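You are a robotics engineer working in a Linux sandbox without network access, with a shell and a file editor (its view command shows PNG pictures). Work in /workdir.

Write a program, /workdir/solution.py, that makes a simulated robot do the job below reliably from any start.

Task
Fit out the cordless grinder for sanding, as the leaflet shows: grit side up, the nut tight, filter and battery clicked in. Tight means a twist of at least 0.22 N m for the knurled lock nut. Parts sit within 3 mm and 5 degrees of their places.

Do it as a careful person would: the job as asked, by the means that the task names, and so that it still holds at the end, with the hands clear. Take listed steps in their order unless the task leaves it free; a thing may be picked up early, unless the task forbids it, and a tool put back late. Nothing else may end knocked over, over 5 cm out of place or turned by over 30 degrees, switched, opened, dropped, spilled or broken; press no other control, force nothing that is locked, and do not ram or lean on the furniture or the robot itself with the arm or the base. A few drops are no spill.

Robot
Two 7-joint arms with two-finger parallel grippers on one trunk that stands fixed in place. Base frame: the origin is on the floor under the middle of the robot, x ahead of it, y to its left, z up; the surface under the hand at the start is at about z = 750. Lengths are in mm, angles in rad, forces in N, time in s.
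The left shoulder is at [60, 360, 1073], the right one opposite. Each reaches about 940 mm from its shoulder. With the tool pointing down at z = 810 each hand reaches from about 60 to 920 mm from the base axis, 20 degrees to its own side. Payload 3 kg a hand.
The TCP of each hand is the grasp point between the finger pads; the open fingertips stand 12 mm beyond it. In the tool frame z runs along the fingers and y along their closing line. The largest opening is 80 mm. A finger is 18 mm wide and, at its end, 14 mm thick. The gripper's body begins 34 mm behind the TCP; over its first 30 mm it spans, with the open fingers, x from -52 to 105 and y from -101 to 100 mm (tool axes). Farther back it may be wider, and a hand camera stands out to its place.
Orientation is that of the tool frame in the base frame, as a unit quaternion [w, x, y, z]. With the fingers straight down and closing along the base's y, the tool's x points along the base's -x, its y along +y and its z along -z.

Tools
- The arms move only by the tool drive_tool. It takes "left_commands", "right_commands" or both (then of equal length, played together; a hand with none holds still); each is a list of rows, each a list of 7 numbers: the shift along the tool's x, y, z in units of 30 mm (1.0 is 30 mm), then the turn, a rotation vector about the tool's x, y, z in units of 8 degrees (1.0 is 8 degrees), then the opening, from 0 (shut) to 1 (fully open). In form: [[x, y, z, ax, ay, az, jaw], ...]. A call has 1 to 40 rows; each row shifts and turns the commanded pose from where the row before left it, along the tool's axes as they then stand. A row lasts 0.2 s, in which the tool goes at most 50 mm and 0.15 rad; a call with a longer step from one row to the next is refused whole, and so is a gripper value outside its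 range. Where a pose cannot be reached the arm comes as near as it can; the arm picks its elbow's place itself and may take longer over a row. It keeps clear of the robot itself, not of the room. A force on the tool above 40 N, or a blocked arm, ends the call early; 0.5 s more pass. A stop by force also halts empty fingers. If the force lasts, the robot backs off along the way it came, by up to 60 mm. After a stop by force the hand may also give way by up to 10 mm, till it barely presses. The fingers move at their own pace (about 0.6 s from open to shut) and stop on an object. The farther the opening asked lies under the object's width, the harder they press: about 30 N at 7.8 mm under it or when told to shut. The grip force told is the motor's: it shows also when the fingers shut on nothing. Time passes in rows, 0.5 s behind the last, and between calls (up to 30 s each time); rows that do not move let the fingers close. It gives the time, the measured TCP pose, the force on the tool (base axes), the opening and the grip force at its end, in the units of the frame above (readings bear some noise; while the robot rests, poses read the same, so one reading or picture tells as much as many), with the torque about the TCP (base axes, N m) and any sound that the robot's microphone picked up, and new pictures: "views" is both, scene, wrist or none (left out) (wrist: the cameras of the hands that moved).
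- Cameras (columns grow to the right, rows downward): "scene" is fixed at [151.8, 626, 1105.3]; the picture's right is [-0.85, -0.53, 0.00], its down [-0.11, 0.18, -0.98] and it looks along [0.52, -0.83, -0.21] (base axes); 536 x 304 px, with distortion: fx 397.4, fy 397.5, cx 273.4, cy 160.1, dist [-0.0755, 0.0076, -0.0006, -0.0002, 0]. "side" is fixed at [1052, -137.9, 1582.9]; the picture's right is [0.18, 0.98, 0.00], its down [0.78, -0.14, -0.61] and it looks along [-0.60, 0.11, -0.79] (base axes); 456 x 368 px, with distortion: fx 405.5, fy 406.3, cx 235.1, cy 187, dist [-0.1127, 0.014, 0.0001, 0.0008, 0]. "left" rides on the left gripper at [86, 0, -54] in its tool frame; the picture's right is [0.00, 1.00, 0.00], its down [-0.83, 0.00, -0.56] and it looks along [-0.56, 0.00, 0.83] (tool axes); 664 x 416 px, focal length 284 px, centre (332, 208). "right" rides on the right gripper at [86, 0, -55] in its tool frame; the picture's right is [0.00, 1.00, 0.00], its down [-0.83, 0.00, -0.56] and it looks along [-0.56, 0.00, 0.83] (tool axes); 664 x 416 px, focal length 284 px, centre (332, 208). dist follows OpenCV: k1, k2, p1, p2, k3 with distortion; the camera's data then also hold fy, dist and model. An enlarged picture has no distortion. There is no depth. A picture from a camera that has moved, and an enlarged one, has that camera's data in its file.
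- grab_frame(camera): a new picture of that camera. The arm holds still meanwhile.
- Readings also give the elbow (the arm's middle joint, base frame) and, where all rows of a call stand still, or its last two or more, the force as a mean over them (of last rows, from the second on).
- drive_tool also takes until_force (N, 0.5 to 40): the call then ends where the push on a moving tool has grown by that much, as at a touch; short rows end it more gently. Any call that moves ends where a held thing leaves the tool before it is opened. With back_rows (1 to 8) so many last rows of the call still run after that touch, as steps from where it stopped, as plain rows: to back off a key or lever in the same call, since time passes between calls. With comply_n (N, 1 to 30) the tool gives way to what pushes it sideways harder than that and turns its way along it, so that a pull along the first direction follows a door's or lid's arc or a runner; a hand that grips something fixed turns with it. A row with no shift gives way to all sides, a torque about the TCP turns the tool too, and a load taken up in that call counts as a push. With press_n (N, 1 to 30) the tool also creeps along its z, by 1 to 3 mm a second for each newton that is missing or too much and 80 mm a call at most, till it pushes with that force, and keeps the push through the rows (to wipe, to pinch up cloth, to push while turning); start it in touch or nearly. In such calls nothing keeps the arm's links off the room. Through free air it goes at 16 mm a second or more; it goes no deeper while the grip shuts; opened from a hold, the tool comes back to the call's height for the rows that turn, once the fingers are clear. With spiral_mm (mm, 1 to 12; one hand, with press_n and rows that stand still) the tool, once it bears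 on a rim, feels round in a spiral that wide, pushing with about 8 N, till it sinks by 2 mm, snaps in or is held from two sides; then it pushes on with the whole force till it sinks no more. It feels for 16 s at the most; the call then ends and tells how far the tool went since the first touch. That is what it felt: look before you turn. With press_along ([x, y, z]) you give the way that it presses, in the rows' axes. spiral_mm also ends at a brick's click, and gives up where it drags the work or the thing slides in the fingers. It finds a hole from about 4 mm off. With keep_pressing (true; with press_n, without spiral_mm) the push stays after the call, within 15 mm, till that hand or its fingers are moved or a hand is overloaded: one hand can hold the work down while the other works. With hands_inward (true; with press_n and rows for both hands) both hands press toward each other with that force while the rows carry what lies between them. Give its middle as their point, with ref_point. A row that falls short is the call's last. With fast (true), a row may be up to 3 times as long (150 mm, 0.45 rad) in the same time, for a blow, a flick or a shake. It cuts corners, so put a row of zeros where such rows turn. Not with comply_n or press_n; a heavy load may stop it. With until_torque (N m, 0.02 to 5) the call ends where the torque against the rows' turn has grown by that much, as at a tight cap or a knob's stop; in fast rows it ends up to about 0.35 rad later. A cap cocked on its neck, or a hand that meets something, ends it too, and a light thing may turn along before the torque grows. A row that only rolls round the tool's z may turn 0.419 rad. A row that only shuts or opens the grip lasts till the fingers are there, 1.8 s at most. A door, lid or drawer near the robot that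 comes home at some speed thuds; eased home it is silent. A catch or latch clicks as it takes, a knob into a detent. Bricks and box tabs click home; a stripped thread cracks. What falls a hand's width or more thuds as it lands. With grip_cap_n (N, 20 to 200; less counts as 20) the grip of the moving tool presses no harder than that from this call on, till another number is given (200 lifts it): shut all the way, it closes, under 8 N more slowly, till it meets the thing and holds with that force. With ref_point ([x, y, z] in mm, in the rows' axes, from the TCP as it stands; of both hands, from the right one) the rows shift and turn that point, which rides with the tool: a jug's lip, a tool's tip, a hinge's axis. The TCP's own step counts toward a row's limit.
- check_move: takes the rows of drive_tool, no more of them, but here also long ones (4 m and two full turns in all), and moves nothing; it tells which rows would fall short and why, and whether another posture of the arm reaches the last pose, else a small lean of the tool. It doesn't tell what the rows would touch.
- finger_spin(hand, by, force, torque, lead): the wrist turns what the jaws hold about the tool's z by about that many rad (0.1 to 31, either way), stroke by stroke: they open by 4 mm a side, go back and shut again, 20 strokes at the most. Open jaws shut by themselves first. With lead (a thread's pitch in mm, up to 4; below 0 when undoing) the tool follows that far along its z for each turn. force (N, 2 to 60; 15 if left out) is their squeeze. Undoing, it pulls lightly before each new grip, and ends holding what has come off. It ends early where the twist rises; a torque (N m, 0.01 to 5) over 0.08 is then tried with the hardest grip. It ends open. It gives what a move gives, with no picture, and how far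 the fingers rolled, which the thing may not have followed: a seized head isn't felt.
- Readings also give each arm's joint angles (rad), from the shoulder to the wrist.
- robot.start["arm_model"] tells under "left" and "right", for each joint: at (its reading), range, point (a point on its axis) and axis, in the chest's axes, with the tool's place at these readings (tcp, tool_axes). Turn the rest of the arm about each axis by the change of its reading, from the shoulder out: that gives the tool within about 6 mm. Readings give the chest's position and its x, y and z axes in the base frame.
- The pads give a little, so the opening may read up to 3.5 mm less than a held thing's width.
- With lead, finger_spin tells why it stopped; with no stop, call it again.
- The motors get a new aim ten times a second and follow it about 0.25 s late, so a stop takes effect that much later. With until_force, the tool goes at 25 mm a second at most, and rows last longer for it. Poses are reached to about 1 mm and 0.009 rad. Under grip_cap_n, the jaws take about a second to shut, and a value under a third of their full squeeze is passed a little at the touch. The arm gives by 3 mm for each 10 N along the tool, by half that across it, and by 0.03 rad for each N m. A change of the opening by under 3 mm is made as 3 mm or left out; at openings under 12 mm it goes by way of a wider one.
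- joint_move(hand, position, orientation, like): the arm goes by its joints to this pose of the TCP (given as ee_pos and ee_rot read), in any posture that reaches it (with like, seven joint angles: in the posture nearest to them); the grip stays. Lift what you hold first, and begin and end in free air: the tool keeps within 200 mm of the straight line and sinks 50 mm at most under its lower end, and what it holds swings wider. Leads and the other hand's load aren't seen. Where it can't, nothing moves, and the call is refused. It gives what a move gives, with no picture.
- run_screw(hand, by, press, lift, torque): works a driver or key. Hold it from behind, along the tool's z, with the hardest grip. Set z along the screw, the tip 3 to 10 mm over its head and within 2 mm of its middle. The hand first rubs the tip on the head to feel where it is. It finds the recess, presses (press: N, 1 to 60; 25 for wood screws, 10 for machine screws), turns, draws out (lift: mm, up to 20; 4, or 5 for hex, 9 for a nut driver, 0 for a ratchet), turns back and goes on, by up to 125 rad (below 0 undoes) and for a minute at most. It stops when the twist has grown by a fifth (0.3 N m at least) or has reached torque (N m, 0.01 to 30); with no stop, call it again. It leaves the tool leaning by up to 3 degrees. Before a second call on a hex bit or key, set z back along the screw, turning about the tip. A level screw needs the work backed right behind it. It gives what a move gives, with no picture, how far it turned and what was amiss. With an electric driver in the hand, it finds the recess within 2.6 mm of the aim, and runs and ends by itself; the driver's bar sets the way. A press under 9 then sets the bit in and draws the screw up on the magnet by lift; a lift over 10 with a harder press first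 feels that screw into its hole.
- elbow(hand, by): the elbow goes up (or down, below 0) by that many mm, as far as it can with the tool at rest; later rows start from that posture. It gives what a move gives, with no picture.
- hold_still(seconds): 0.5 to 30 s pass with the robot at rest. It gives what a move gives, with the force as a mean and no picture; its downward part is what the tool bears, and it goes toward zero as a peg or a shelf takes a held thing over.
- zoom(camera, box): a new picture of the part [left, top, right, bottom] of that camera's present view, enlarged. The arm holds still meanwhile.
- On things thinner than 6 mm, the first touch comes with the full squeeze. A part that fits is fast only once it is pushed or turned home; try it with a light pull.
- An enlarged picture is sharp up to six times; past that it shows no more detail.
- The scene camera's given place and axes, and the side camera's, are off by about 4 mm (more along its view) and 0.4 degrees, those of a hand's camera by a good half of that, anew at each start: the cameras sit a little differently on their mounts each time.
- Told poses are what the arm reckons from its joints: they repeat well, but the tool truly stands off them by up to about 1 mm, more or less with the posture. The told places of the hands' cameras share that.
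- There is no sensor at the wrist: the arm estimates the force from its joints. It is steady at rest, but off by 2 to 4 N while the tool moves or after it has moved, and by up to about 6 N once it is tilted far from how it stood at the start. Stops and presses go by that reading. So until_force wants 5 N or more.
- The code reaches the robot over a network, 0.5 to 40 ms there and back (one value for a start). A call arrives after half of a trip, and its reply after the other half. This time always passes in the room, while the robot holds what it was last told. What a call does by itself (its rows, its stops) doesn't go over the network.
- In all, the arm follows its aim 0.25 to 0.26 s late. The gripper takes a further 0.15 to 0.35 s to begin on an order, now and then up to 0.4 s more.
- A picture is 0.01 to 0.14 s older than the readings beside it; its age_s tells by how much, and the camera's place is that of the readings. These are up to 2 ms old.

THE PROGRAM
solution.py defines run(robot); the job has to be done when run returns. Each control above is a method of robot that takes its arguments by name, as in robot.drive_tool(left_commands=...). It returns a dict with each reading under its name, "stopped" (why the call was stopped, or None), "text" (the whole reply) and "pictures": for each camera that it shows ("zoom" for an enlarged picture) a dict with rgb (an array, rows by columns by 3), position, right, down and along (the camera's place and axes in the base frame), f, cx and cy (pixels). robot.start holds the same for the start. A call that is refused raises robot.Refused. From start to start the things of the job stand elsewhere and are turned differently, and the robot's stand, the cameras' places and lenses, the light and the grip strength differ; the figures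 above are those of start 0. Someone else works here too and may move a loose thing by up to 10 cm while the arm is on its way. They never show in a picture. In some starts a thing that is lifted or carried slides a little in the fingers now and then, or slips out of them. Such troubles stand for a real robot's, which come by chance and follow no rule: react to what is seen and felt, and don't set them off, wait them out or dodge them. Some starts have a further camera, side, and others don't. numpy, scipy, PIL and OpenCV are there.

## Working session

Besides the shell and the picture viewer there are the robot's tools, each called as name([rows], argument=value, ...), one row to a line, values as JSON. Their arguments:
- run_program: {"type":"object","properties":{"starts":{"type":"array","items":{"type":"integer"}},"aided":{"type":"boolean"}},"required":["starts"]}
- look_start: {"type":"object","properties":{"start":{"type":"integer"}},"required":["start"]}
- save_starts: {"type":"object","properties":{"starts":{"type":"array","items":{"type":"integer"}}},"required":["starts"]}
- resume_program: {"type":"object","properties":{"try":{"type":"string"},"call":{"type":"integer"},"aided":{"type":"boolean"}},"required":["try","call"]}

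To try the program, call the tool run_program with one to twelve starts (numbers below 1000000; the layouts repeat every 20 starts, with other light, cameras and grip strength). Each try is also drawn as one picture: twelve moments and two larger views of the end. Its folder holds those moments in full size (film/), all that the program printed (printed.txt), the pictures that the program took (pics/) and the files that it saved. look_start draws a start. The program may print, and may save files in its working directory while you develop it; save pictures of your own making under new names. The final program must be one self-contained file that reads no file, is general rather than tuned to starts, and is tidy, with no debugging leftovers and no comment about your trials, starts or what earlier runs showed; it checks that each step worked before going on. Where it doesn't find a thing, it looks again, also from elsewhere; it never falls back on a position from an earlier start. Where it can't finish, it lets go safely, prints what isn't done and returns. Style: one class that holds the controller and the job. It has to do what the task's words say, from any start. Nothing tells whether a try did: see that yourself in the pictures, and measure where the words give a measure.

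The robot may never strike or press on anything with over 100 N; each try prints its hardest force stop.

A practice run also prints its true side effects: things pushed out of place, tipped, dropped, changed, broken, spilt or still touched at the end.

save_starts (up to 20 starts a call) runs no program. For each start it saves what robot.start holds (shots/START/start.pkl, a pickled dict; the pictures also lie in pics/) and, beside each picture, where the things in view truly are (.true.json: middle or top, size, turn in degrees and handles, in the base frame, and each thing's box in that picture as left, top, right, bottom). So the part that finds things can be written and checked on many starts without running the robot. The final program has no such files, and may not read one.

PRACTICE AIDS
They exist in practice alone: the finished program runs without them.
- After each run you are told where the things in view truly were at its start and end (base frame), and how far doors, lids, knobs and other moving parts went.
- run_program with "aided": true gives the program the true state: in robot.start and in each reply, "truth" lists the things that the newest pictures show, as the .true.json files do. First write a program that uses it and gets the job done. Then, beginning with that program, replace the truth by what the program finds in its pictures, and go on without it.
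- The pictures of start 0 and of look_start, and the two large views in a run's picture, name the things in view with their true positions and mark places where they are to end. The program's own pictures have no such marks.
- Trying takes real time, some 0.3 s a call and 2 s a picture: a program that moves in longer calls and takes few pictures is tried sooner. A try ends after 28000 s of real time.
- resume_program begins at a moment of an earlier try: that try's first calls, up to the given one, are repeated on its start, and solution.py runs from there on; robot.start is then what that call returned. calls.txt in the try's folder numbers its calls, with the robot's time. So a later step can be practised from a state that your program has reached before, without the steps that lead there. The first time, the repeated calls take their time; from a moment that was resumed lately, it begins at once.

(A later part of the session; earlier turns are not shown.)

run_program(starts=[46,42,10,9,61,73], aided=true)

```text
start 46: the program ran to its end; ended at 136 s after 61 calls; force stops 0; side effects: none; picture: runs/039_start46/film.png
truly, at the start (base frame, mm): disc guard middle [692.0, 247.0, 771.0], turned -5.0 degrees; brass inner flange middle [537.0, 38.0, 772.0], turned -94.0 degrees; rubber backing pad middle [715.0, 0.0, 803.0], turned -90.0 degrees; red fibre disc middle [715.0, -135.0, 805.0], turned -90.0 degrees; knurled lock nut middle [676.0, -225.0, 774.0], turned 58.0 degrees; orange dust filter middle [710.0, -285.0, 793.0], turned -90.0 degrees; battery pack middle [600.0, 277.0, 778.0], turned 93.0 degrees; used sanding disc middle [535.0, 405.0, 851.0], turned -90.0 degrees; grinder pad middle [535.0, 405.0, 844.0], turned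 to 0.0 degrees (shut 0.0, open 360.0); glue spreader middle [575.0, 555.0, 1021.0], turned -65.0 degrees; cordless grinder middle [604.0, -71.0, 833.0], turned -90.0 degrees; grinder leaflet middle [866.0, -85.0, 901.0], turned -90.0 degrees; grinder kit board middle [720.0, -85.0, 785.0], turned -90.0 degrees; cut-off glue bottle middle [575.0, 555.0, 885.0], turned -90.0 degrees; flat file middle [605.0, 325.0, 752.0], turned 3.0 degrees; angle grinder middle [656.0, 405.0, 786.0], turned 180.0 degrees
truly, at the end (base frame, mm): disc guard middle [692.0, 247.0, 771.0], turned -5.0 degrees; brass inner flange middle [537.0, 38.0, 772.0], turned -94.0 degrees; rubber backing pad middle [715.0, 0.0, 803.0], turned -90.0 degrees; red fibre disc middle [715.0, -135.0, 805.0], turned -90.0 degrees; knurled lock nut middle [676.0, -225.0, 774.0], turned 58.0 degrees; orange dust filter middle [710.0, -285.0, 793.0], turned -90.0 degrees; battery pack middle [600.0, 277.0, 778.0], turned 93.0 degrees; glue spreader middle [575.0, 555.0, 1021.0], turned -65.0 degrees; laminate chip middle [390.0, -365.0, 751.0], turned -30.0 degrees; cordless grinder middle [604.0, -71.0, 833.0], turned -90.0 degrees; used sanding disc middle [535.0, 405.0, 851.0], turned -90.0 degrees; grinder pad middle [535.0, 405.0, 844.0], turned to 0.0 degrees (shut 0.0, open 360.0); cut-off glue bottle middle [575.0, 555.0, 885.0], turned -90.0 degrees; laminate chip middle [720.0, -400.0, 751.0], turned 50.0 degrees; laminate chip middle [475.0, 485.0, 751.0], turned -65.0 degrees; grinder kit board middle [720.0, -85.0, 785.0], turned -90.0 degrees
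truly, parts that move: grinder pad turns from 0 (shut) to 360 (open) degrees: 0 at the start, 0 to 0 on the way, 0 at the end; grinder switch slides from 0 (shut) to 11 (open) mm: 0 at the start, 0 to 0 on the way, 0 at the end

start 42: the program ran to its end; ended at 119 s after 56 calls; force stops 0; side effects: none; picture: runs/039_start42/film.png
truly, at the start (base frame, mm): disc guard middle [710.0, 297.0, 785.0], turned -90.0 degrees; brass inner flange middle [521.0, -192.0, 772.0], turned 108.0 degrees; rubber backing pad middle [715.0, 150.0, 803.0], turned -90.0 degrees; red fibre disc middle [715.0, 15.0, 805.0], turned -90.0 degrees; knurled lock nut middle [630.0, -136.0, 774.0], turned 57.0 degrees; orange dust filter middle [710.0, -135.0, 793.0], turned -90.0 degrees; battery pack middle [647.0, 402.0, 784.0], turned 90.0 degrees; used sanding disc middle [535.0, 555.0, 851.0], turned -90.0 degrees; grinder pad middle [535.0, 555.0, 844.0], turned to 0.0 degrees (shut 0.0, open 360.0); glue spreader middle [575.0, 705.0, 1021.0], turned -65.0 degrees; flat file middle [605.0, 475.0, 752.0], turned 3.0 degrees; angle grinder middle [656.0, 555.0, 786.0], turned 180.0 degrees; cordless grinder middle [604.0, 79.0, 833.0], turned -90.0 degrees; cut-off glue bottle middle [575.0, 705.0, 885.0], turned -90.0 degrees; laminate chip middle [720.0, -250.0, 751.0], turned 50.0 degrees; laminate chip middle [475.0, 635.0, 751.0], turned -65.0 degrees
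truly, at the end (base frame, mm): disc guard middle [710.0, 297.0, 785.0], turned -90.0 degrees; brass inner flange middle [521.0, -192.0, 772.0], turned 108.0 degrees; rubber backing pad middle [715.0, 150.0, 803.0], turned -90.0 degrees; red fibre disc middle [715.0, 15.0, 805.0], turned -90.0 degrees; knurled lock nut middle [630.0, -136.0, 774.0], turned 57.0 degrees; orange dust filter middle [710.0, -135.0, 793.0], turned -90.0 degrees; battery pack middle [647.0, 402.0, 784.0], turned 90.0 degrees; laminate chip middle [390.0, -215.0, 751.0], turned -30.0 degrees; cordless grinder middle [604.0, 79.0, 833.0], turned -90.0 degrees; laminate chip middle [720.0, -250.0, 751.0], turned 50.0 degrees; grinder kit board middle [720.0, 65.0, 785.0], turned -90.0 degrees
truly, parts that move: grinder pad turns from 0 (shut) to 360 (open) degrees: 0 at the start, 0 to 0 on the way, 0 at the end

start 10: the program ran to its end; ended at 106 s after 57 calls; force stops 0; side effects: none; picture: runs/039_start10/film.png
truly, at the start (base frame, mm): disc guard middle [760.0, 197.0, 785.0], turned -90.0 degrees; brass inner flange middle [507.0, -97.0, 754.0], turned 177.0 degrees; rubber backing pad middle [765.0, 50.0, 803.0], turned -90.0 degrees; red fibre disc middle [765.0, -85.0, 805.0], turned -90.0 degrees; knurled lock nut middle [620.0, -227.0, 774.0], turned -78.0 degrees; orange dust filter middle [760.0, -235.0, 793.0], turned -90.0 degrees; battery pack middle [634.0, 281.0, 788.0], turned 90.0 degrees; cordless grinder middle [654.0, -21.0, 833.0], turned -90.0 degrees; used sanding disc middle [585.0, 455.0, 851.0], turned -90.0 degrees; grinder pad middle [585.0, 455.0, 844.0], turned to 0.0 degrees (shut 0.0, open 360.0); laminate chip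 middle [440.0, -315.0, 751.0], turned -30.0 degrees; flat file middle [655.0, 375.0, 752.0], turned 3.0 degrees; glue spreader middle [625.0, 605.0, 1021.0], turned -65.0 degrees; angle grinder middle [706.0, 455.0, 786.0], turned -180.0 degrees; grinder kit board middle [770.0, -35.0, 785.0], turned -90.0 degrees
truly, at the end (base frame, mm): disc guard middle [760.0, 197.0, 785.0], turned -90.0 degrees; brass inner flange middle [507.0, -97.0, 754.0], turned 177.0 degrees; rubber backing pad middle [765.0, 50.0, 803.0], turned -90.0 degrees; red fibre disc middle [765.0, -85.0, 805.0], turned -90.0 degrees; knurled lock nut middle [620.0, -227.0, 774.0], turned -78.0 degrees; orange dust filter middle [760.0, -235.0, 793.0], turned -90.0 degrees; battery pack middle [634.0, 281.0, 788.0], turned 90.0 degrees; laminate chip middle [440.0, -315.0, 751.0], turned -30.0 degrees; cordless grinder middle [654.0, -21.0, 833.0], turned -90.0 degrees; glue spreader middle [625.0, 605.0, 1021.0], turned -65.0 degrees; used sanding disc middle [585.0, 455.0, 851.0], turned -90.0 degrees; grinder pad middle [585.0, 455.0, 844.0], turned to 0.0 degrees (shut 0.0, open 360.0); laminate chip middle [770.0, -350.0, 751.0], turned 50.0 degrees; cut-off glue bottle middle [625.0, 605.0, 885.0], turned -90.0 degrees; grinder kit board middle [770.0, -35.0, 785.0], turned -90.0 degrees; laminate chip middle [525.0, 535.0, 751.0], turned -65.0 degrees
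truly, parts that move: grinder pad turns from 0 (shut) to 360 (open) degrees: 0 at the start, 0 to 0 on the way, 0 at the end

start 9: the program ran to its end; ended at 182 s after 113 calls; force stops 0; side effects: none; picture: runs/039_start9/film.png
truly, at the start (base frame, mm): disc guard middle [663.0, 296.0, 785.0], turned -180.0 degrees; brass inner flange middle [443.0, -10.0, 754.0], turned 172.0 degrees; rubber backing pad middle [715.0, 100.0, 803.0], turned -90.0 degrees; red fibre disc middle [715.0, -35.0, 805.0], turned -90.0 degrees; knurled lock nut middle [636.0, -158.0, 774.0], turned 147.0 degrees; orange dust filter middle [710.0, -185.0, 792.0], turned -90.0 degrees; battery pack middle [565.0, 269.0, 792.0], turned -141.0 degrees; used sanding disc middle [535.0, 505.0, 851.0], turned -90.0 degrees; grinder pad middle [535.0, 505.0, 844.0], turned to 0.0 degrees (shut 0.0, open 360.0); cordless grinder middle [604.0, 29.0, 833.0], turned -90.0 degrees; glue spreader middle [575.0, 655.0, 1021.0], turned -65.0 degrees; laminate chip middle [390.0, -265.0, 751.0], turned -30.0 degrees; flat file middle [605.0, 425.0, 752.0], turned 3.0 degrees; angle grinder middle [656.0, 505.0, 786.0], turned 180.0 degrees
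truly, at the end (base frame, mm): disc guard middle [663.0, 296.0, 785.0], turned -180.0 degrees; brass inner flange middle [443.0, -10.0, 754.0], turned 172.0 degrees; rubber backing pad middle [715.0, 100.0, 803.0], turned -90.0 degrees; red fibre disc middle [715.0, -35.0, 805.0], turned -90.0 degrees; knurled lock nut middle [636.0, -158.0, 774.0], turned 147.0 degrees; orange dust filter middle [710.0, -185.0, 792.0], turned -90.0 degrees; battery pack middle [565.0, 269.0, 792.0], turned -141.0 degrees; laminate chip middle [390.0, -265.0, 751.0], turned -30.0 degrees; cordless grinder middle [604.0, 29.0, 833.0], turned -90.0 degrees; laminate chip middle [720.0, -300.0, 751.0], turned 50.0 degrees; grinder kit board middle [720.0, 15.0, 785.0], turned -90.0 degrees
truly, parts that move: grinder pad turns from 0 (shut) to 360 (open) degrees: 0 at the start, 0 to 0 on the way, 0 at the end

start 61: the program ran to its end; ended at 113 s after 57 calls; force stops 0; side effects: none; picture: runs/039_start61/film.png
truly, at the start (base frame, mm): disc guard middle [688.0, 264.0, 770.0], turned 152.0 degrees; brass inner flange middle [449.0, -310.0, 754.0], turned 130.0 degrees; rubber backing pad middle [715.0, 0.0, 803.0], turned -90.0 degrees; red fibre disc middle [715.0, -135.0, 805.0], turned -90.0 degrees; knurled lock nut middle [692.0, -223.0, 774.0], turned 76.0 degrees; orange dust filter middle [710.0, -285.0, 793.0], turned -90.0 degrees; battery pack middle [572.0, 237.0, 787.0], turned 90.0 degrees; cordless grinder middle [604.0, -71.0, 833.0], turned -90.0 degrees; used sanding disc middle [535.0, 405.0, 851.0], turned -90.0 degrees; grinder pad middle [535.0, 405.0, 844.0], turned to 0.0 degrees (shut 0.0, open 360.0); glue spreader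 middle [575.0, 555.0, 1021.0], turned -65.0 degrees; grinder kit board middle [720.0, -85.0, 785.0], turned -90.0 degrees; flat file middle [605.0, 325.0, 752.0], turned 3.0 degrees; angle grinder middle [656.0, 405.0, 786.0], turned 180.0 degrees; cut-off glue bottle middle [575.0, 555.0, 885.0], turned -90.0 degrees; grinder switch middle [633.0, 439.0, 780.0], slid to 0.0 (shut 0.0, open 11.0)
truly, at the end (base frame, mm): disc guard middle [688.0, 264.0, 770.0], turned 152.0 degrees; brass inner flange middle [449.0, -310.0, 754.0], turned 130.0 degrees; rubber backing pad middle [715.0, 0.0, 803.0], turned -90.0 degrees; red fibre disc middle [715.0, -135.0, 805.0], turned -90.0 degrees; knurled lock nut middle [692.0, -223.0, 774.0], turned 76.0 degrees; orange dust filter middle [710.0, -285.0, 793.0], turned -90.0 degrees; battery pack middle [572.0, 237.0, 787.0], turned 90.0 degrees; laminate chip middle [390.0, -365.0, 751.0], turned -30.0 degrees; glue spreader middle [575.0, 555.0, 1021.0], turned -65.0 degrees; cordless grinder middle [604.0, -71.0, 833.0], turned -90.0 degrees; used sanding disc middle [535.0, 405.0, 851.0], turned -90.0 degrees; grinder pad middle [535.0, 405.0, 844.0], turned to 0.0 degrees (shut 0.0, open 360.0); cut-off glue bottle middle [575.0, 555.0, 885.0], turned -90.0 degrees; laminate chip middle [720.0, -400.0, 751.0], turned 50.0 degrees; laminate chip middle [475.0, 485.0, 751.0], turned -65.0 degrees; grinder kit board middle [720.0, -85.0, 785.0], turned -90.0 degrees
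truly, parts that move: grinder pad turns from 0 (shut) to 360 (open) degrees: 0 at the start, 0 to 0 on the way, 0 at the end; grinder switch slides from 0 (shut) to 11 (open) mm: 0 at the start, 0 to 0 on the way, 0 at the end

start 73: the program ran to its end; ended at 133 s after 76 calls; force stops 0; side effects: none; picture: runs/039_start73/film.png
truly, at the start (base frame, mm): disc guard middle [710.0, 247.0, 785.0], turned -90.0 degrees; brass inner flange middle [438.0, -175.0, 754.0], turned 7.0 degrees; rubber backing pad middle [715.0, 100.0, 803.0], turned -90.0 degrees; red fibre disc middle [715.0, -35.0, 805.0], turned -90.0 degrees; knurled lock nut middle [620.0, -162.0, 774.0], turned -69.0 degrees; orange dust filter middle [710.0, -185.0, 792.0], turned -90.0 degrees; battery pack middle [565.0, 247.0, 806.0], turned -90.0 degrees; used sanding disc middle [535.0, 505.0, 851.0], turned -90.0 degrees; grinder pad middle [535.0, 505.0, 844.0], turned to 0.0 degrees (shut 0.0, open 360.0); cordless grinder middle [604.0, 29.0, 833.0], turned -90.0 degrees; laminate chip middle [390.0, -265.0, 751.0], turned -30.0 degrees; flat file middle [605.0, 425.0, 752.0], turned 3.0 degrees; glue spreader middle [575.0, 655.0, 1021.0], turned -65.0 degrees; laminate chip middle [720.0, -300.0, 751.0], turned 50.0 degrees; angle grinder middle [656.0, 505.0, 786.0], turned 180.0 degrees
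truly, at the end (base frame, mm): disc guard middle [710.0, 247.0, 785.0], turned -90.0 degrees; brass inner flange middle [438.0, -175.0, 754.0], turned 7.0 degrees; rubber backing pad middle [715.0, 100.0, 803.0], turned -90.0 degrees; red fibre disc middle [715.0, -35.0, 805.0], turned -90.0 degrees; knurled lock nut middle [620.0, -162.0, 774.0], turned -69.0 degrees; orange dust filter middle [710.0, -185.0, 792.0], turned -90.0 degrees; battery pack middle [565.0, 247.0, 806.0], turned -90.0 degrees; laminate chip middle [390.0, -265.0, 751.0], turned -30.0 degrees; cordless grinder middle [604.0, 29.0, 833.0], turned -90.0 degrees; laminate chip middle [720.0, -300.0, 751.0], turned 50.0 degrees; grinder kit board middle [720.0, 15.0, 785.0], turned -90.0 degrees
truly, parts that move: grinder pad turns from 0 (shut) to 360 (open) degrees: 0 at the start, 0 to 0 on the way, 0 at the end
```

```bash
cd /workdir && ls && wc -l src/*.py && ls runs 2>/dev/null | tail -20; ls -d *039* 2>/dev/null; cat tools/build.sh; cat tools/lg.sh
```

```text
dev
pics
runs
shots
solution.py
src
start0
tools
  217 src/a_geom.py
  174 src/b_models.py
  336 src/c_vision.py
  130 src/d_plan.py
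  960 src/e_job.py
 1817 total
035_start14
035_start4
036_start10
037_start10
038_start40
038_start42
038_start44
038_start46
038_start47
038_start48
038_start49
038_start52
038_start57
038_start58
039_start10
039_start42
039_start46
039_start61
039_start73
039_start9
#!/bin/bash
# build.sh [main [run call]]
cd /workdir
if [ -z "$1" ]; then cat src/*.py > solution.py; else cat src/*.py dev/wrap.py dev/$1.py > solution.py
if [ -z "$2" ]; then echo "STATE=None; BASE=0" >> solution.py; else python3 -c "
import pickle;print('STATE=%r; BASE=$3'%pickle.load(open('runs/$2/states.pkl','rb'))[$3].hex())" >> solution.py; fi; fi
python3 -c "import ast;ast.parse(open('/workdir/solution.py').read())" && wc -l solution.py
#!/bin/bash
# lg.sh run [from-pattern]
sed -e 's/\([^] ]\)  */\1 /g; s/\[ /[/g; s/ \]/]/g; s/ -> $//; s/\]  */] /g' /workdir/runs/$1/log.txt | cut -c1-${W:-210}
```

```bash
cd /workdir && cat src/a_geom.py src/b_models.py
```

```text
"""Fit out a cordless grinder for sanding: guard, flange, pad, disc, nut, filter, battery.

Things are small solid models.  Their edges are fitted to the pictures of the hand
cameras to find them, and their volumes are used to plan grips that touch nothing else.
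Poses are 4 x 4 matrices; lengths are in mm and angles in degrees.
"""
import functools
import itertools
from types import SimpleNamespace as Record

import cv2
import numpy as np
from scipy.spatial.transform import Rotation

# ---------------------------------------------------------------- poses

X, Y, Z = np.eye(3)


def unit(v):
    return v / np.maximum(np.linalg.norm(v, axis=-1, keepdims=True), 1e-9)


def frame(origin=(0, 0, 0), axes=np.eye(3)):
    pose = np.eye(4)
    pose[:3, :3], pose[:3, 3] = axes, origin
    return pose


def turn(axis, degrees):
    return frame(axes=Rotation.from_rotvec(np.radians(degrees) * np.asarray(axis)).as_matrix())


def inverse(pose):
    return frame(-pose[:3, 3] @ pose[:3, :3], pose[:3, :3].T)


def apply(pose, points):
    return np.asarray(points, float) @ pose[:3, :3].T + pose[:3, 3]


def about(point, motion):
    """The motion with its turn taken about the point."""
    return frame(point) @ motion @ frame(-np.asarray(point, float))


def rotvec(pose):
    return Rotation.from_matrix(pose[:3, :3]).as_rotvec(degrees=True)


def angle(a, b):
    return float(np.degrees(np.arccos(np.clip(unit(a) @ unit(b), -1, 1))))


def swing(a, b):
    """The shortest turn that takes direction a to direction b."""
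    return turn(unit(np.cross(a, b) + 1e-8 * np.cross(a, (1, 2, 3))), angle(a, b))


def gap(a, b):
    """Distance and angle between two poses."""
    return np.linalg.norm(a[:3, 3] - b[:3, 3]), np.linalg.norm(rotvec(inverse(a) @ b))


def blend(a, b, share):
    return frame(share * (b[:3, 3] - a[:3, 3])) @ a @ turn(rotvec(inverse(a) @ b), share)


def subdivide(poses, step, turn_step):
    """The poses after the first, with more in between where a step would be too long."""
    path = []
    for a, b in zip(poses, poses[1:]):
        way, sweep = gap(a, b)
        count = max(1, int(np.ceil(max(way / step, sweep / turn_step))))
        path += [blend(a, b, (i + 1) / count) for i in range(count)]
    return path


# ---------------------------------------------------------------- solids

def box(x, y, z, bevel=0.0, drawn=True):
    """A box; a single number stands for a span to both sides.  Only drawn solids have edges."""
    spans = np.array([(-s, s) if np.isscalar(s) else s for s in (x, y, z)], float)
    half = (spans[:, 1] - spans[:, 0]) / 2
    return Record(centre=spans.mean(1), half=half, radii=None, bevel=bevel, drawn=drawn)


def ring(radii, z, at=(0, 0), arc=180, bevel=0.0, drawn=True):
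    """An upright cylinder or tube that spans arc degrees to both sides of +y."""
    inner, outer = (-radii, radii) if np.isscalar(radii) else radii
    return Record(centre=np.array([*at, np.mean(z)]), radii=(inner, outer), arc=np.radians(arc),
                  half=np.array([outer, outer, (z[1] - z[0]) / 2]), bevel=bevel, drawn=drawn)


def mirrored(solid, axis=0):
    twin = Record(**vars(solid))
    twin.centre = solid.centre * np.where(np.arange(3) == axis, -1, 1)
    return [solid, twin]


def distance(solid, points):
    """Signed distance of points from a solid."""
    x, y, z = (points[..., i] - solid.centre[i] for i in range(3))
    if solid.radii is None:
        a, b = np.abs(x) - solid.half[0], np.abs(y) - solid.half[1]
    else:
        radius = np.hypot(x, y)
        a, b = np.maximum(solid.radii[0] - radius, radius - solid.radii[1]), -99.0
        if solid.arc < 3.1:
            b = radius * np.sin(np.clip(np.abs(np.arctan2(x, y)) - solid.arc, -1.57, 1.57))
    a, b, c = a + solid.bevel, b + solid.bevel, np.abs(z) - solid.half[2] + solid.bevel
    outside = np.sqrt(np.maximum(a, 0) ** 2 + np.maximum(b, 0) ** 2 + np.maximum(c, 0) ** 2)
    return outside + np.minimum(np.maximum(np.maximum(a, b), c), 0) - solid.bevel


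def hidden(solids, eye, points):
    """Which points the solids hide from the eye."""
    length = np.linalg.norm(eye - points, axis=1)
    rays = (eye - points) / length[:, None] + 1e-9
    result = np.zeros(len(points), bool)
    for solid in solids:
        offset = points - solid.centre
        nearest = offset - np.minimum((offset * rays).sum(1), 0)[:, None] * rays
        pick = np.flatnonzero(~result & ((nearest ** 2).sum(1) < solid.half @ solid.half))
        if not len(pick):
            continue
        o, d = offset[pick], rays[pick]
        axes = (0, 1, 2) if solid.radii is None else (2,)
        cuts = [(side * solid.half[i] - o[:, i]) / d[:, i] for i in axes for side in (-1, 1)]
        for radius in solid.radii or ():
            a, b = (d[:, :2] ** 2).sum(1), (o[:, :2] * d[:, :2]).sum(1)
            root = np.sqrt(np.maximum(b * b - a * ((o[:, :2] ** 2).sum(1) - radius ** 2), 0))
            cuts += [(-b - root) / a, (-b + root) / a]
        cuts = np.sort(np.clip(cuts, 0, length[pick]), axis=0)
        between = points[pick] + (cuts[1:] + cuts[:-1])[..., None] / 2 * d
        result[pick] = (distance(solid, between) < -0.25).any(0)
    return result


def spread(low, high, spacing):
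    """Evenly spaced values inside a span."""
    count = max(1, int(round((high - low) / spacing)))
    return low + (np.arange(count) + 0.5) * (high - low) / count


def edge_samples(solid, spacing):
    """Rows of: a point on an edge, the normals of the two faces there, the edge's radius."""
    rows, half = [], solid.half
    if solid.radii is None:
        for i, s, t in itertools.product(range(3), (-1, 1), (-1, 1)):
            along, one, two = np.roll(np.eye(3), -i, axis=0) * [[1], [s], [t]]
            reach = half[i] - solid.bevel
            if reach > 1:
                rows += [(a * along + half * (one + two), one, two)
                         for a in spread(-reach, reach, max(spacing, reach / 25))]
    else:
        for radius, side in zip(solid.radii, (-1, 1)):
            for a in spread(-solid.arc, solid.arc, min(spacing / radius, 0.4)) if radius > 0 else ():
                out = np.array([np.sin(a), np.cos(a), 0])
                rows += [(radius * out + s * half[2] * Z, side * out, s * Z) for s in (-1, 1)]
        for end in (-1, 1) if solid.arc < 3.1 else ():
            out = np.array([end * np.sin(solid.arc), np.cos(solid.arc), 0])
            face = end * np.cross(out, Z)
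            for radius, s in zip(solid.radii, (-1, 1)):
                rows += [(radius * out + z * Z, face, s * out) for z in spread(-half[2], half[2], spacing / 3)]
                rows += [(r * out + s * half[2] * Z, face, s * Z) for r in spread(*solid.radii, spacing / 2)]
    return np.array([[*(solid.centre + p), *one, *two, solid.bevel] for p, one, two in rows])


def surface_samples(solid, spacing):
    """Points all over a solid's surface."""
    def steps(low, high, size):
        return np.linspace(low, high, int(np.ceil((high - low) / size)) + 1)
    if solid.radii is None:
        grid = np.stack(np.meshgrid(*[steps(-h, h, spacing) for h in solid.half]), -1).reshape(-1, 3)
        grid = grid[(np.abs(grid) > solid.half - 1e-6).any(1)]
        core = np.clip(grid, solid.bevel - solid.half, solid.half - solid.bevel)
        return solid.centre + core + solid.bevel * unit(grid - core)
    points = solid.centre + np.array([
        (r * np.sin(a), r * np.cos(a), z) for r in steps(max(solid.radii[0], 1), solid.radii[1], spacing)
        for a in steps(-solid.arc, solid.arc, spacing / r) for z in steps(-solid.half[2], solid.half[2], spacing)])
    return points[distance(solid, points) > -0.01]


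def shape(solids, spacing=2.5, rough=0.5, by_rim=False, grips=(), twins=(), **traits):
    """A thing made of solids, whose true edges lie within rough of the model's."""
    drawn = [solid for solid in solids if solid.drawn]
    skin = np.vstack([surface_samples(s, max(6.0, s.half.max() / 10)) for s in solids])
    barrels = [[*(s.centre + z * Z), side * s.radii[1]] for s in drawn if s.radii and s.arc > 3.1 for side in (-1, 1)
               for z in spread(s.bevel - s.half[2], s.half[2] - s.bevel, min(spacing, 2))]
    return Record(solids=solids, skin=skin, middle=(skin.min(0) + skin.max(0)) / 2, rough=rough, by_rim=by_rim,
                  grips=grips, twins=twins, edges=np.vstack([edge_samples(s, spacing) for s in drawn]),
                  barrels=np.reshape(barrels, (-1, 4)), **traits)


def outline(edges, eye):
    """For the edges that face the eye: point, outward normal across the view, whether on the rim."""
    point, one, two, bevel = edges[:, :3], edges[:, 3:6], edges[:, 6:9], edges[:, 9:]
    sight = unit(eye - point)
    first, second = (one * sight).sum(1) > 0, (two * sight).sum(1) > 0
    across, rim = np.cross(np.cross(one, two), sight), first ^ second
    keep = (rim | (first & (bevel[:, 0] < 3))) & (np.linalg.norm(across, axis=1) > 0.3)
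    across = unit(across) * np.where((across * (one + two)).sum(1) < 0, -1, 1)[:, None]
    point = point + bevel * (np.where(rim[:, None], across, unit(one + two)) - one - two)
    return point[keep], across[keep], rim[keep]


def barrel_outline(barrels, eye):
    """The same for the sides of upright cylinders, from rows of a point on the axis and a signed radius."""
    sight, radius = (eye - barrels[:, :3]) * (1, 1, 0), np.abs(barrels[:, 3:])
    toward = np.minimum(radius / (np.linalg.norm(sight, axis=1, keepdims=True) + 1e-9), 1)
    across = toward * unit(sight) + np.sign(barrels[:, 3:]) * np.sqrt(1 - toward ** 2) * np.cross(Z, unit(sight))
    point = barrels[:, :3] + radius * across
    keep = (toward[:, 0] < 1) & (np.abs(unit(eye - point)[:, 2]) < 0.9)
    return point[keep], across[keep], keep[keep]


# ---------------------------------------------------------------- the things of the job

def tint(hue, saturation, value=(0.08, 9)):
    """A test for pixels of a colour, on white-balanced HSV."""
    def test(hsv):
        h, s, v = np.moveaxis(hsv, -1, 0)
        return (((h - hue[0]) % 360 <= hue[1] - hue[0]) & (s >= saturation[0]) & (s <= saturation[1])
                & (v >= value[0]) & (v <= value[1]))
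    return test


def grey(value):
    green, plain = tint((75, 175), (0.065, 1), (0.2, 9)), tint((0, 360), (0, 0.33), value)
    return lambda hsv: plain(hsv) & ~green(hsv)


# The kit's frame: on the board's top under the spindle, y along the grinder to its battery, z up.
BENCH_Z = 750
BOARD = box((-130, 360), (-205, 395), (-18, 0), 0.5)
DISC_POST, PAD_POST = np.array([110, 45, 36]), np.array([110, 180, 28])
SPINDLE_TOP, POST_RADIUS, RIM_RADIUS = 119, 12.9, 49.9
RIM_DEPTH = 13  # how far the fingers reach over the rim of the pad and of the disc
SPINDLE = shape([ring(4.1, (112, SPINDLE_TOP)), ring(4.8, (80, 116), bevel=0.5)], spacing=0.8, rough=0.3)
KIT = shape([
    BOARD, *SPINDLE.solids, ring(20, (70, 84), bevel=2.5), ring(29, (66, 71.7), bevel=1),
    box(3.5, (-25, -19), (70, 82), 0.7),                                             # key
    ring(31, (12, 66), bevel=5, drawn=False), box(27, (0, 56), (14, 69), 9, drawn=False),
    box(27.9, (38, 200), (14, 70), 9), box(7.1, (81, 119), (69, 70.3)),              # body, label
    box((-33, -27), (80, 108), (34, 52), drawn=False),                               # switch
    box(17.7, (123, 127), (68, 72.7), 1.5), box(17.7, (173, 177), (68, 72.7), 1.5),  # filter's ribs
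    box(29, (189.8, 200.2), (11, 72), 2), box(28.9, (198, 250), (10, 16), 1),        # battery's seat
    *mirrored(box((15.6, 26), (199, 207), (16, 68), 0.8)),
    *mirrored(box((29.6, 44), (-4, 29.6), (0, 44), 0.5)),                            # cradle
    *mirrored(box((29.6, 44), (175, 199), (0, 44), 0.5)),
    box(20, (-46, -32.8), (0, 52), 0.5), box(24, (250.8, 262), (0, 15), 0.5),
    ring(POST_RADIUS, (0, 36), DISC_POST[:2]), ring(4, (36, 43), DISC_POST[:2], drawn=False),
    ring(POST_RADIUS, (0, 28), PAD_POST[:2]), ring(4, (28, 36), PAD_POST[:2], drawn=False),
    box((83, 127), (340, 360), (0, 7.5), 0.5),                                       # guard's rest
], spacing=4)
PURPLE = tint((262, 345), (0.11, 1), (0.15, 9))
PURPLE_MIDDLE = np.array([0, 110, 60])
LEAFLET = shape([box((0, 120), 210, (0, 328))], spacing=50)
LEAFLET_POSE = frame((163, 95, 2)) @ turn(Y, 35)

# Edges of a finger as its hand's camera sees them; y counts from the face of the pad.
FINGER_EDGES = np.array([
    [(8.75, 9.6, -4.5), (8.75, 9.6, 8.5)], [(8.75, 14.55, -4.5), (8.75, 14.55, 8.5)],
    [(8.2, 0.5, 10.45), (8.2, 13.5, 10.45)], [(-8.75, 0.5, -5.3), (-8.75, 7.5, -5.3)],
    [(8, 8.45, -5.3), (-8, 8.45, -5.3)], [(8.75, 16.3, -6), (8.75, 25, -19)],
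    [(-8.75, 0, -4.8), (-8.75, 0, 1)]])


def finger_solids(opening, margin=0.0):
    """The two fingers in the tool frame."""
    side = opening / 2
    return [*mirrored(box(8.8 + margin, (side - margin, side + 14.6 + margin), (-5.5 - margin, 12 + margin)), 1),
            *mirrored(box(10 + margin, (side + 8, side + 21 + margin), (-15, -5)), 1),
            *mirrored(box(10.5 + margin, (side + 12, side + 26.5 + margin), (-36, -14)), 1)]


# The rest of the hand: body, wrist, counterweight, camera and its bracket.
HAND = Record(solids=[
    box(21, 101, (-95, -34), 5), box(28, 99, (-160, -85), 8), ring(34, (-112, -80)), ring(46, (-190, -108)),
    box((-52, -21), 17, (-83, -46)), box((68, 105), 15, (-84, -46), 8), box((21, 70), 7, (-98, -64))])
HAND_SKIN = np.vstack([surface_samples(solid, 6 if solid.centre[2] > -70 else 14) for solid in HAND.solids])
FINGER_SKIN = np.vstack([surface_samples(solid, 5) for solid in finger_solids(0.01)])
CAMERA = frame((86, 0, -54.5), np.column_stack([Y, (-0.827, 0, -0.562), (-0.562, 0, 0.827)]))
DOWN, LEVEL = turn(Y, 180), frame(axes=np.column_stack([Y, Z, X]))
TIP, HEEL = 12.3, -5.3  # where a finger's pad ends and begins along the tool's z


def finger_skin(opening):
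    return FINGER_SKIN + np.sign(FINGER_SKIN) * Y * opening / 2


def grips(point, yaws, tilts, width, cost=0.0, fitting_tilt=45):
    """Grips in a part's frame whose fingertips reach down to a point, tilted about the closing line.

    Those tilted by more than fitting_tilt only serve to set the part down for another grip.
    """
    found = []
    for yaw, tilt in itertools.product(yaws, tilts):
        share = np.clip(tilt / 45, -1, 1)
        rise = 8.8 * (1 - abs(share)) * abs(np.sin(np.radians(tilt)))
        pose = frame(point + rise * Z) @ turn(Z, yaw) @ DOWN @ turn(Y, tilt) @ frame((8.8 * share, 0, -TIP))
        found.append(Record(pose=pose, width=width, cost=cost + abs(tilt) / 10, fits=abs(tilt) <= fitting_tilt))
    return found


def girdle(points, yaws, width, reaches=(8,)):
    """Grips from all round a closing line, for turning a part over; the fingertips reach so far beyond a point."""
    return [Record(pose=frame(point) @ turn(Z, yaw) @ turn(Y, a) @ frame((reach - TIP) * Z), width=width, fits=False,
                   cost=8 if reach > 0 else 40)
            for point, yaw, a, reach in itertools.product(points, yaws, ALL_ROUND, reaches)]


def pinches(width):
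    """Grips on the faces of a ring that stands on its edge."""
    return [Record(pose=turn(Z, a) @ turn(X, side) @ frame(-TIP * Z), width=width, fits=False, cost=8)
            for a in ALL_ROUND for side in (-90, 90)]


def rim_grip(part, lift, slope, play=0.0, depth=RIM_DEPTH, pivot=POST_RADIUS):
    """A grip that reaches by depth over the -x rim of a flat round part, in the frame in which that rested.

    The lower finger has tipped the part by lift about a pivot beyond its middle, the fingers
    point down by slope, and the upper one stands off the part by play.
    """
    skew = np.radians(slope - lift)
    width = depth * np.tan(skew) + (part.thickness + play) / np.cos(skew)
    rim = apply(about(pivot * X, turn(Y, lift)), (-RIM_RADIUS, 0, part.underside))
    return Record(pose=frame(rim) @ turn(Y, slope) @ LEVEL @ frame((0, width / 2, depth - TIP)), width=width)


# rests: how a part lies on a flat top; leans: how it may tip over an edge;
# period: the turn about its z after which it looks the same (0 for round parts);
# twins: turns after which it looks nearly the same;
# seat: its place in the kit's frame; entry: how far above that it first meets the grinder.
FLAT, EITHER_FACE, ANY_LEAN = [np.eye(4)], [np.eye(4), turn(X, 180)], range(10, 81, 10)
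ANY_FACE = [turn(X, a) for a in (0, 90, 180, 270)] + [turn(Y, 90), turn(Y, -90)]
FACE_OR_EDGE = FLAT + [turn(Z, a) @ turn(X, 90) for a in range(0, 180, 15)]
ALL_ROUND, TILTS = range(0, 360, 15), range(-45, 46, 15)
ORANGE = tint((15, 36), (0.42, 1), (0.15, 9))
GRIT, BACKING = tint((-10, 24), (0.15, 0.8)), tint((195, 235), (0.17, 0.7))
GUARD = shape(
    [ring((20.5, 23.9), (0, 9.8), arc=166.7), ring((23.8, 54.1), (8, 9.5), arc=90),
     ring((54.1, 56), (8, 33.6), arc=90)],
    name="guard", colour=grey((0, 0.78)), rests=[turn(X, a) for a in (0, -13, -90, 180)], leans=(12, 24), period=360,
    seat=frame((0, 0, 72)), entry=12,
    grips=[grip for yaw in range(-60, 61, 20) for grip in
           grips(apply(turn(Z, yaw), (0, 55, 14)), (yaw, yaw + 180), (-20, 0, 20), 4, abs(yaw) / 40)]
    + girdle([(0, 0, 2)], (-90, 90), 48, (4,)))
GUARD_PIVOT = np.array([0, 24, 72])  # the rear edge of the seated guard's ring, about which it may tip
GUARD_BACK = np.array([0, 56, 33.6])  # the top of its wall's middle
PROP = frame((0, 8.8, 4)) @ turn(Z, -90) @ DOWN
RING_GRIP = frame((0, -1, 86)) @ turn(X, 6) @ frame(axes=np.column_stack([Z, X, Y])) @ frame(-TIP * Z)
FLANGE = shape(
    [ring((5.2, 15), (-4.5, 4.5), bevel=0.8)], 1.5,
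    name="flange", colour=tint((39, 66), (0.15, 1)), rests=FACE_OR_EDGE, leans=ANY_LEAN, period=0,
    seat=frame((0, 0, 88.5)), entry=35, grips=grips(-3.3 * Z, ALL_ROUND, TILTS, 30, fitting_tilt=0) + pinches(9))
PAD = shape(
    [ring((5.2, RIM_RADIUS), (10, 14), bevel=0.8), ring((5.2, 15), (0, 3), bevel=0.5),
     *(ring((5.2, radius), (z, 10.5), drawn=False) for radius, z in ((22, 4), (31, 6), (40, 8)))],
    name="backing pad", colour=grey((0, 0.95)), rests=EITHER_FACE, leans=ANY_LEAN, period=0,
    seat=frame((0, 0, 93)), entry=26, by_rim=True, underside=10, thickness=4,
    twins=[about(12 * Z, turn(X, 180))])
DISC = shape(
    [ring((5.6, RIM_RADIUS), (0, 1.5))],
    name="fibre disc", colour=lambda hsv: GRIT(hsv) | BACKING(hsv), rests=FLAT, leans=ANY_LEAN, period=0,
    seat=frame((0, 0, 107)), entry=12, by_rim=True, underside=0, thickness=1.5)
NUT = shape(
    [ring((5.3, 17.4), (-6, 6), bevel=0.3)], 1.5, rough=1.1,
    name="lock nut", colour=grey((0.1, 9)), rests=FACE_OR_EDGE, leans=ANY_LEAN, period=0,
    seat=frame((0, 0, 114.5)), entry=10.5, grips=grips(-4.3 * Z, ALL_ROUND, TILTS, 36, fitting_tilt=0) + pinches(12))
FILTER = shape(
    [box(32, 22, (34.5, 36.5), 0.5), *mirrored(box((29.7, 32), 22, (0, 36), 0.5)), box(4, 15, (35, 49), 1.2)],
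    name="filter", colour=ORANGE, rests=ANY_FACE + [turn(Y, 156), turn(Y, 204)], leans=(20,), period=180,
    seat=frame((0, 150, 38.2)), entry=32,
    grips=(grips(37.7 * Z, (-90, 90), TILTS, 8, fitting_tilt=30) + girdle([(0, 0, 22)], (-90, 90), 64)
           + girdle([(-27, 0, 31), (27, 0, 31)], (0, 180), 44)))
BATTERY = shape(
    [box(28, 21, 38, 1.5), box(15, (-27, -18), (-38, 14), 1.5), box(13, (20, 21.2), (17, 31))],
    name="battery", colour=grey((0, 0.78)), rests=ANY_FACE, leans=(11, 22), period=360,
    button=np.array([(x, 21.6, z) for x in (-9, 0, 9) for z in (21, 24, 27)]),
    seat=frame((0, 229, 54)), entry=56,
    twins=[turn(X, a) @ turn(Z, b) for a in (0, 180) for b in (0, 90, 180, 270) if a or b],
    grips=(grips(10 * Z, (-90, 90), range(-75, 76, 15), 56, fitting_tilt=0)
           + grips(15.5 * Z, (0, 180), range(-75, 76, 15), 43, 2, fitting_tilt=-1)
           + girdle([-18 * Z, 0 * Z, 18 * Z], (-90, 90), 56, (8, -7))
           + girdle([(0, -3, -18), (0, -3, 0)], (0, 180), 48, (8, -12))))
PARTS = [GUARD, FLANGE, PAD, DISC, NUT, FILTER, BATTERY]
FASTENED = [NUT.name, FILTER.name, BATTERY.name]
```

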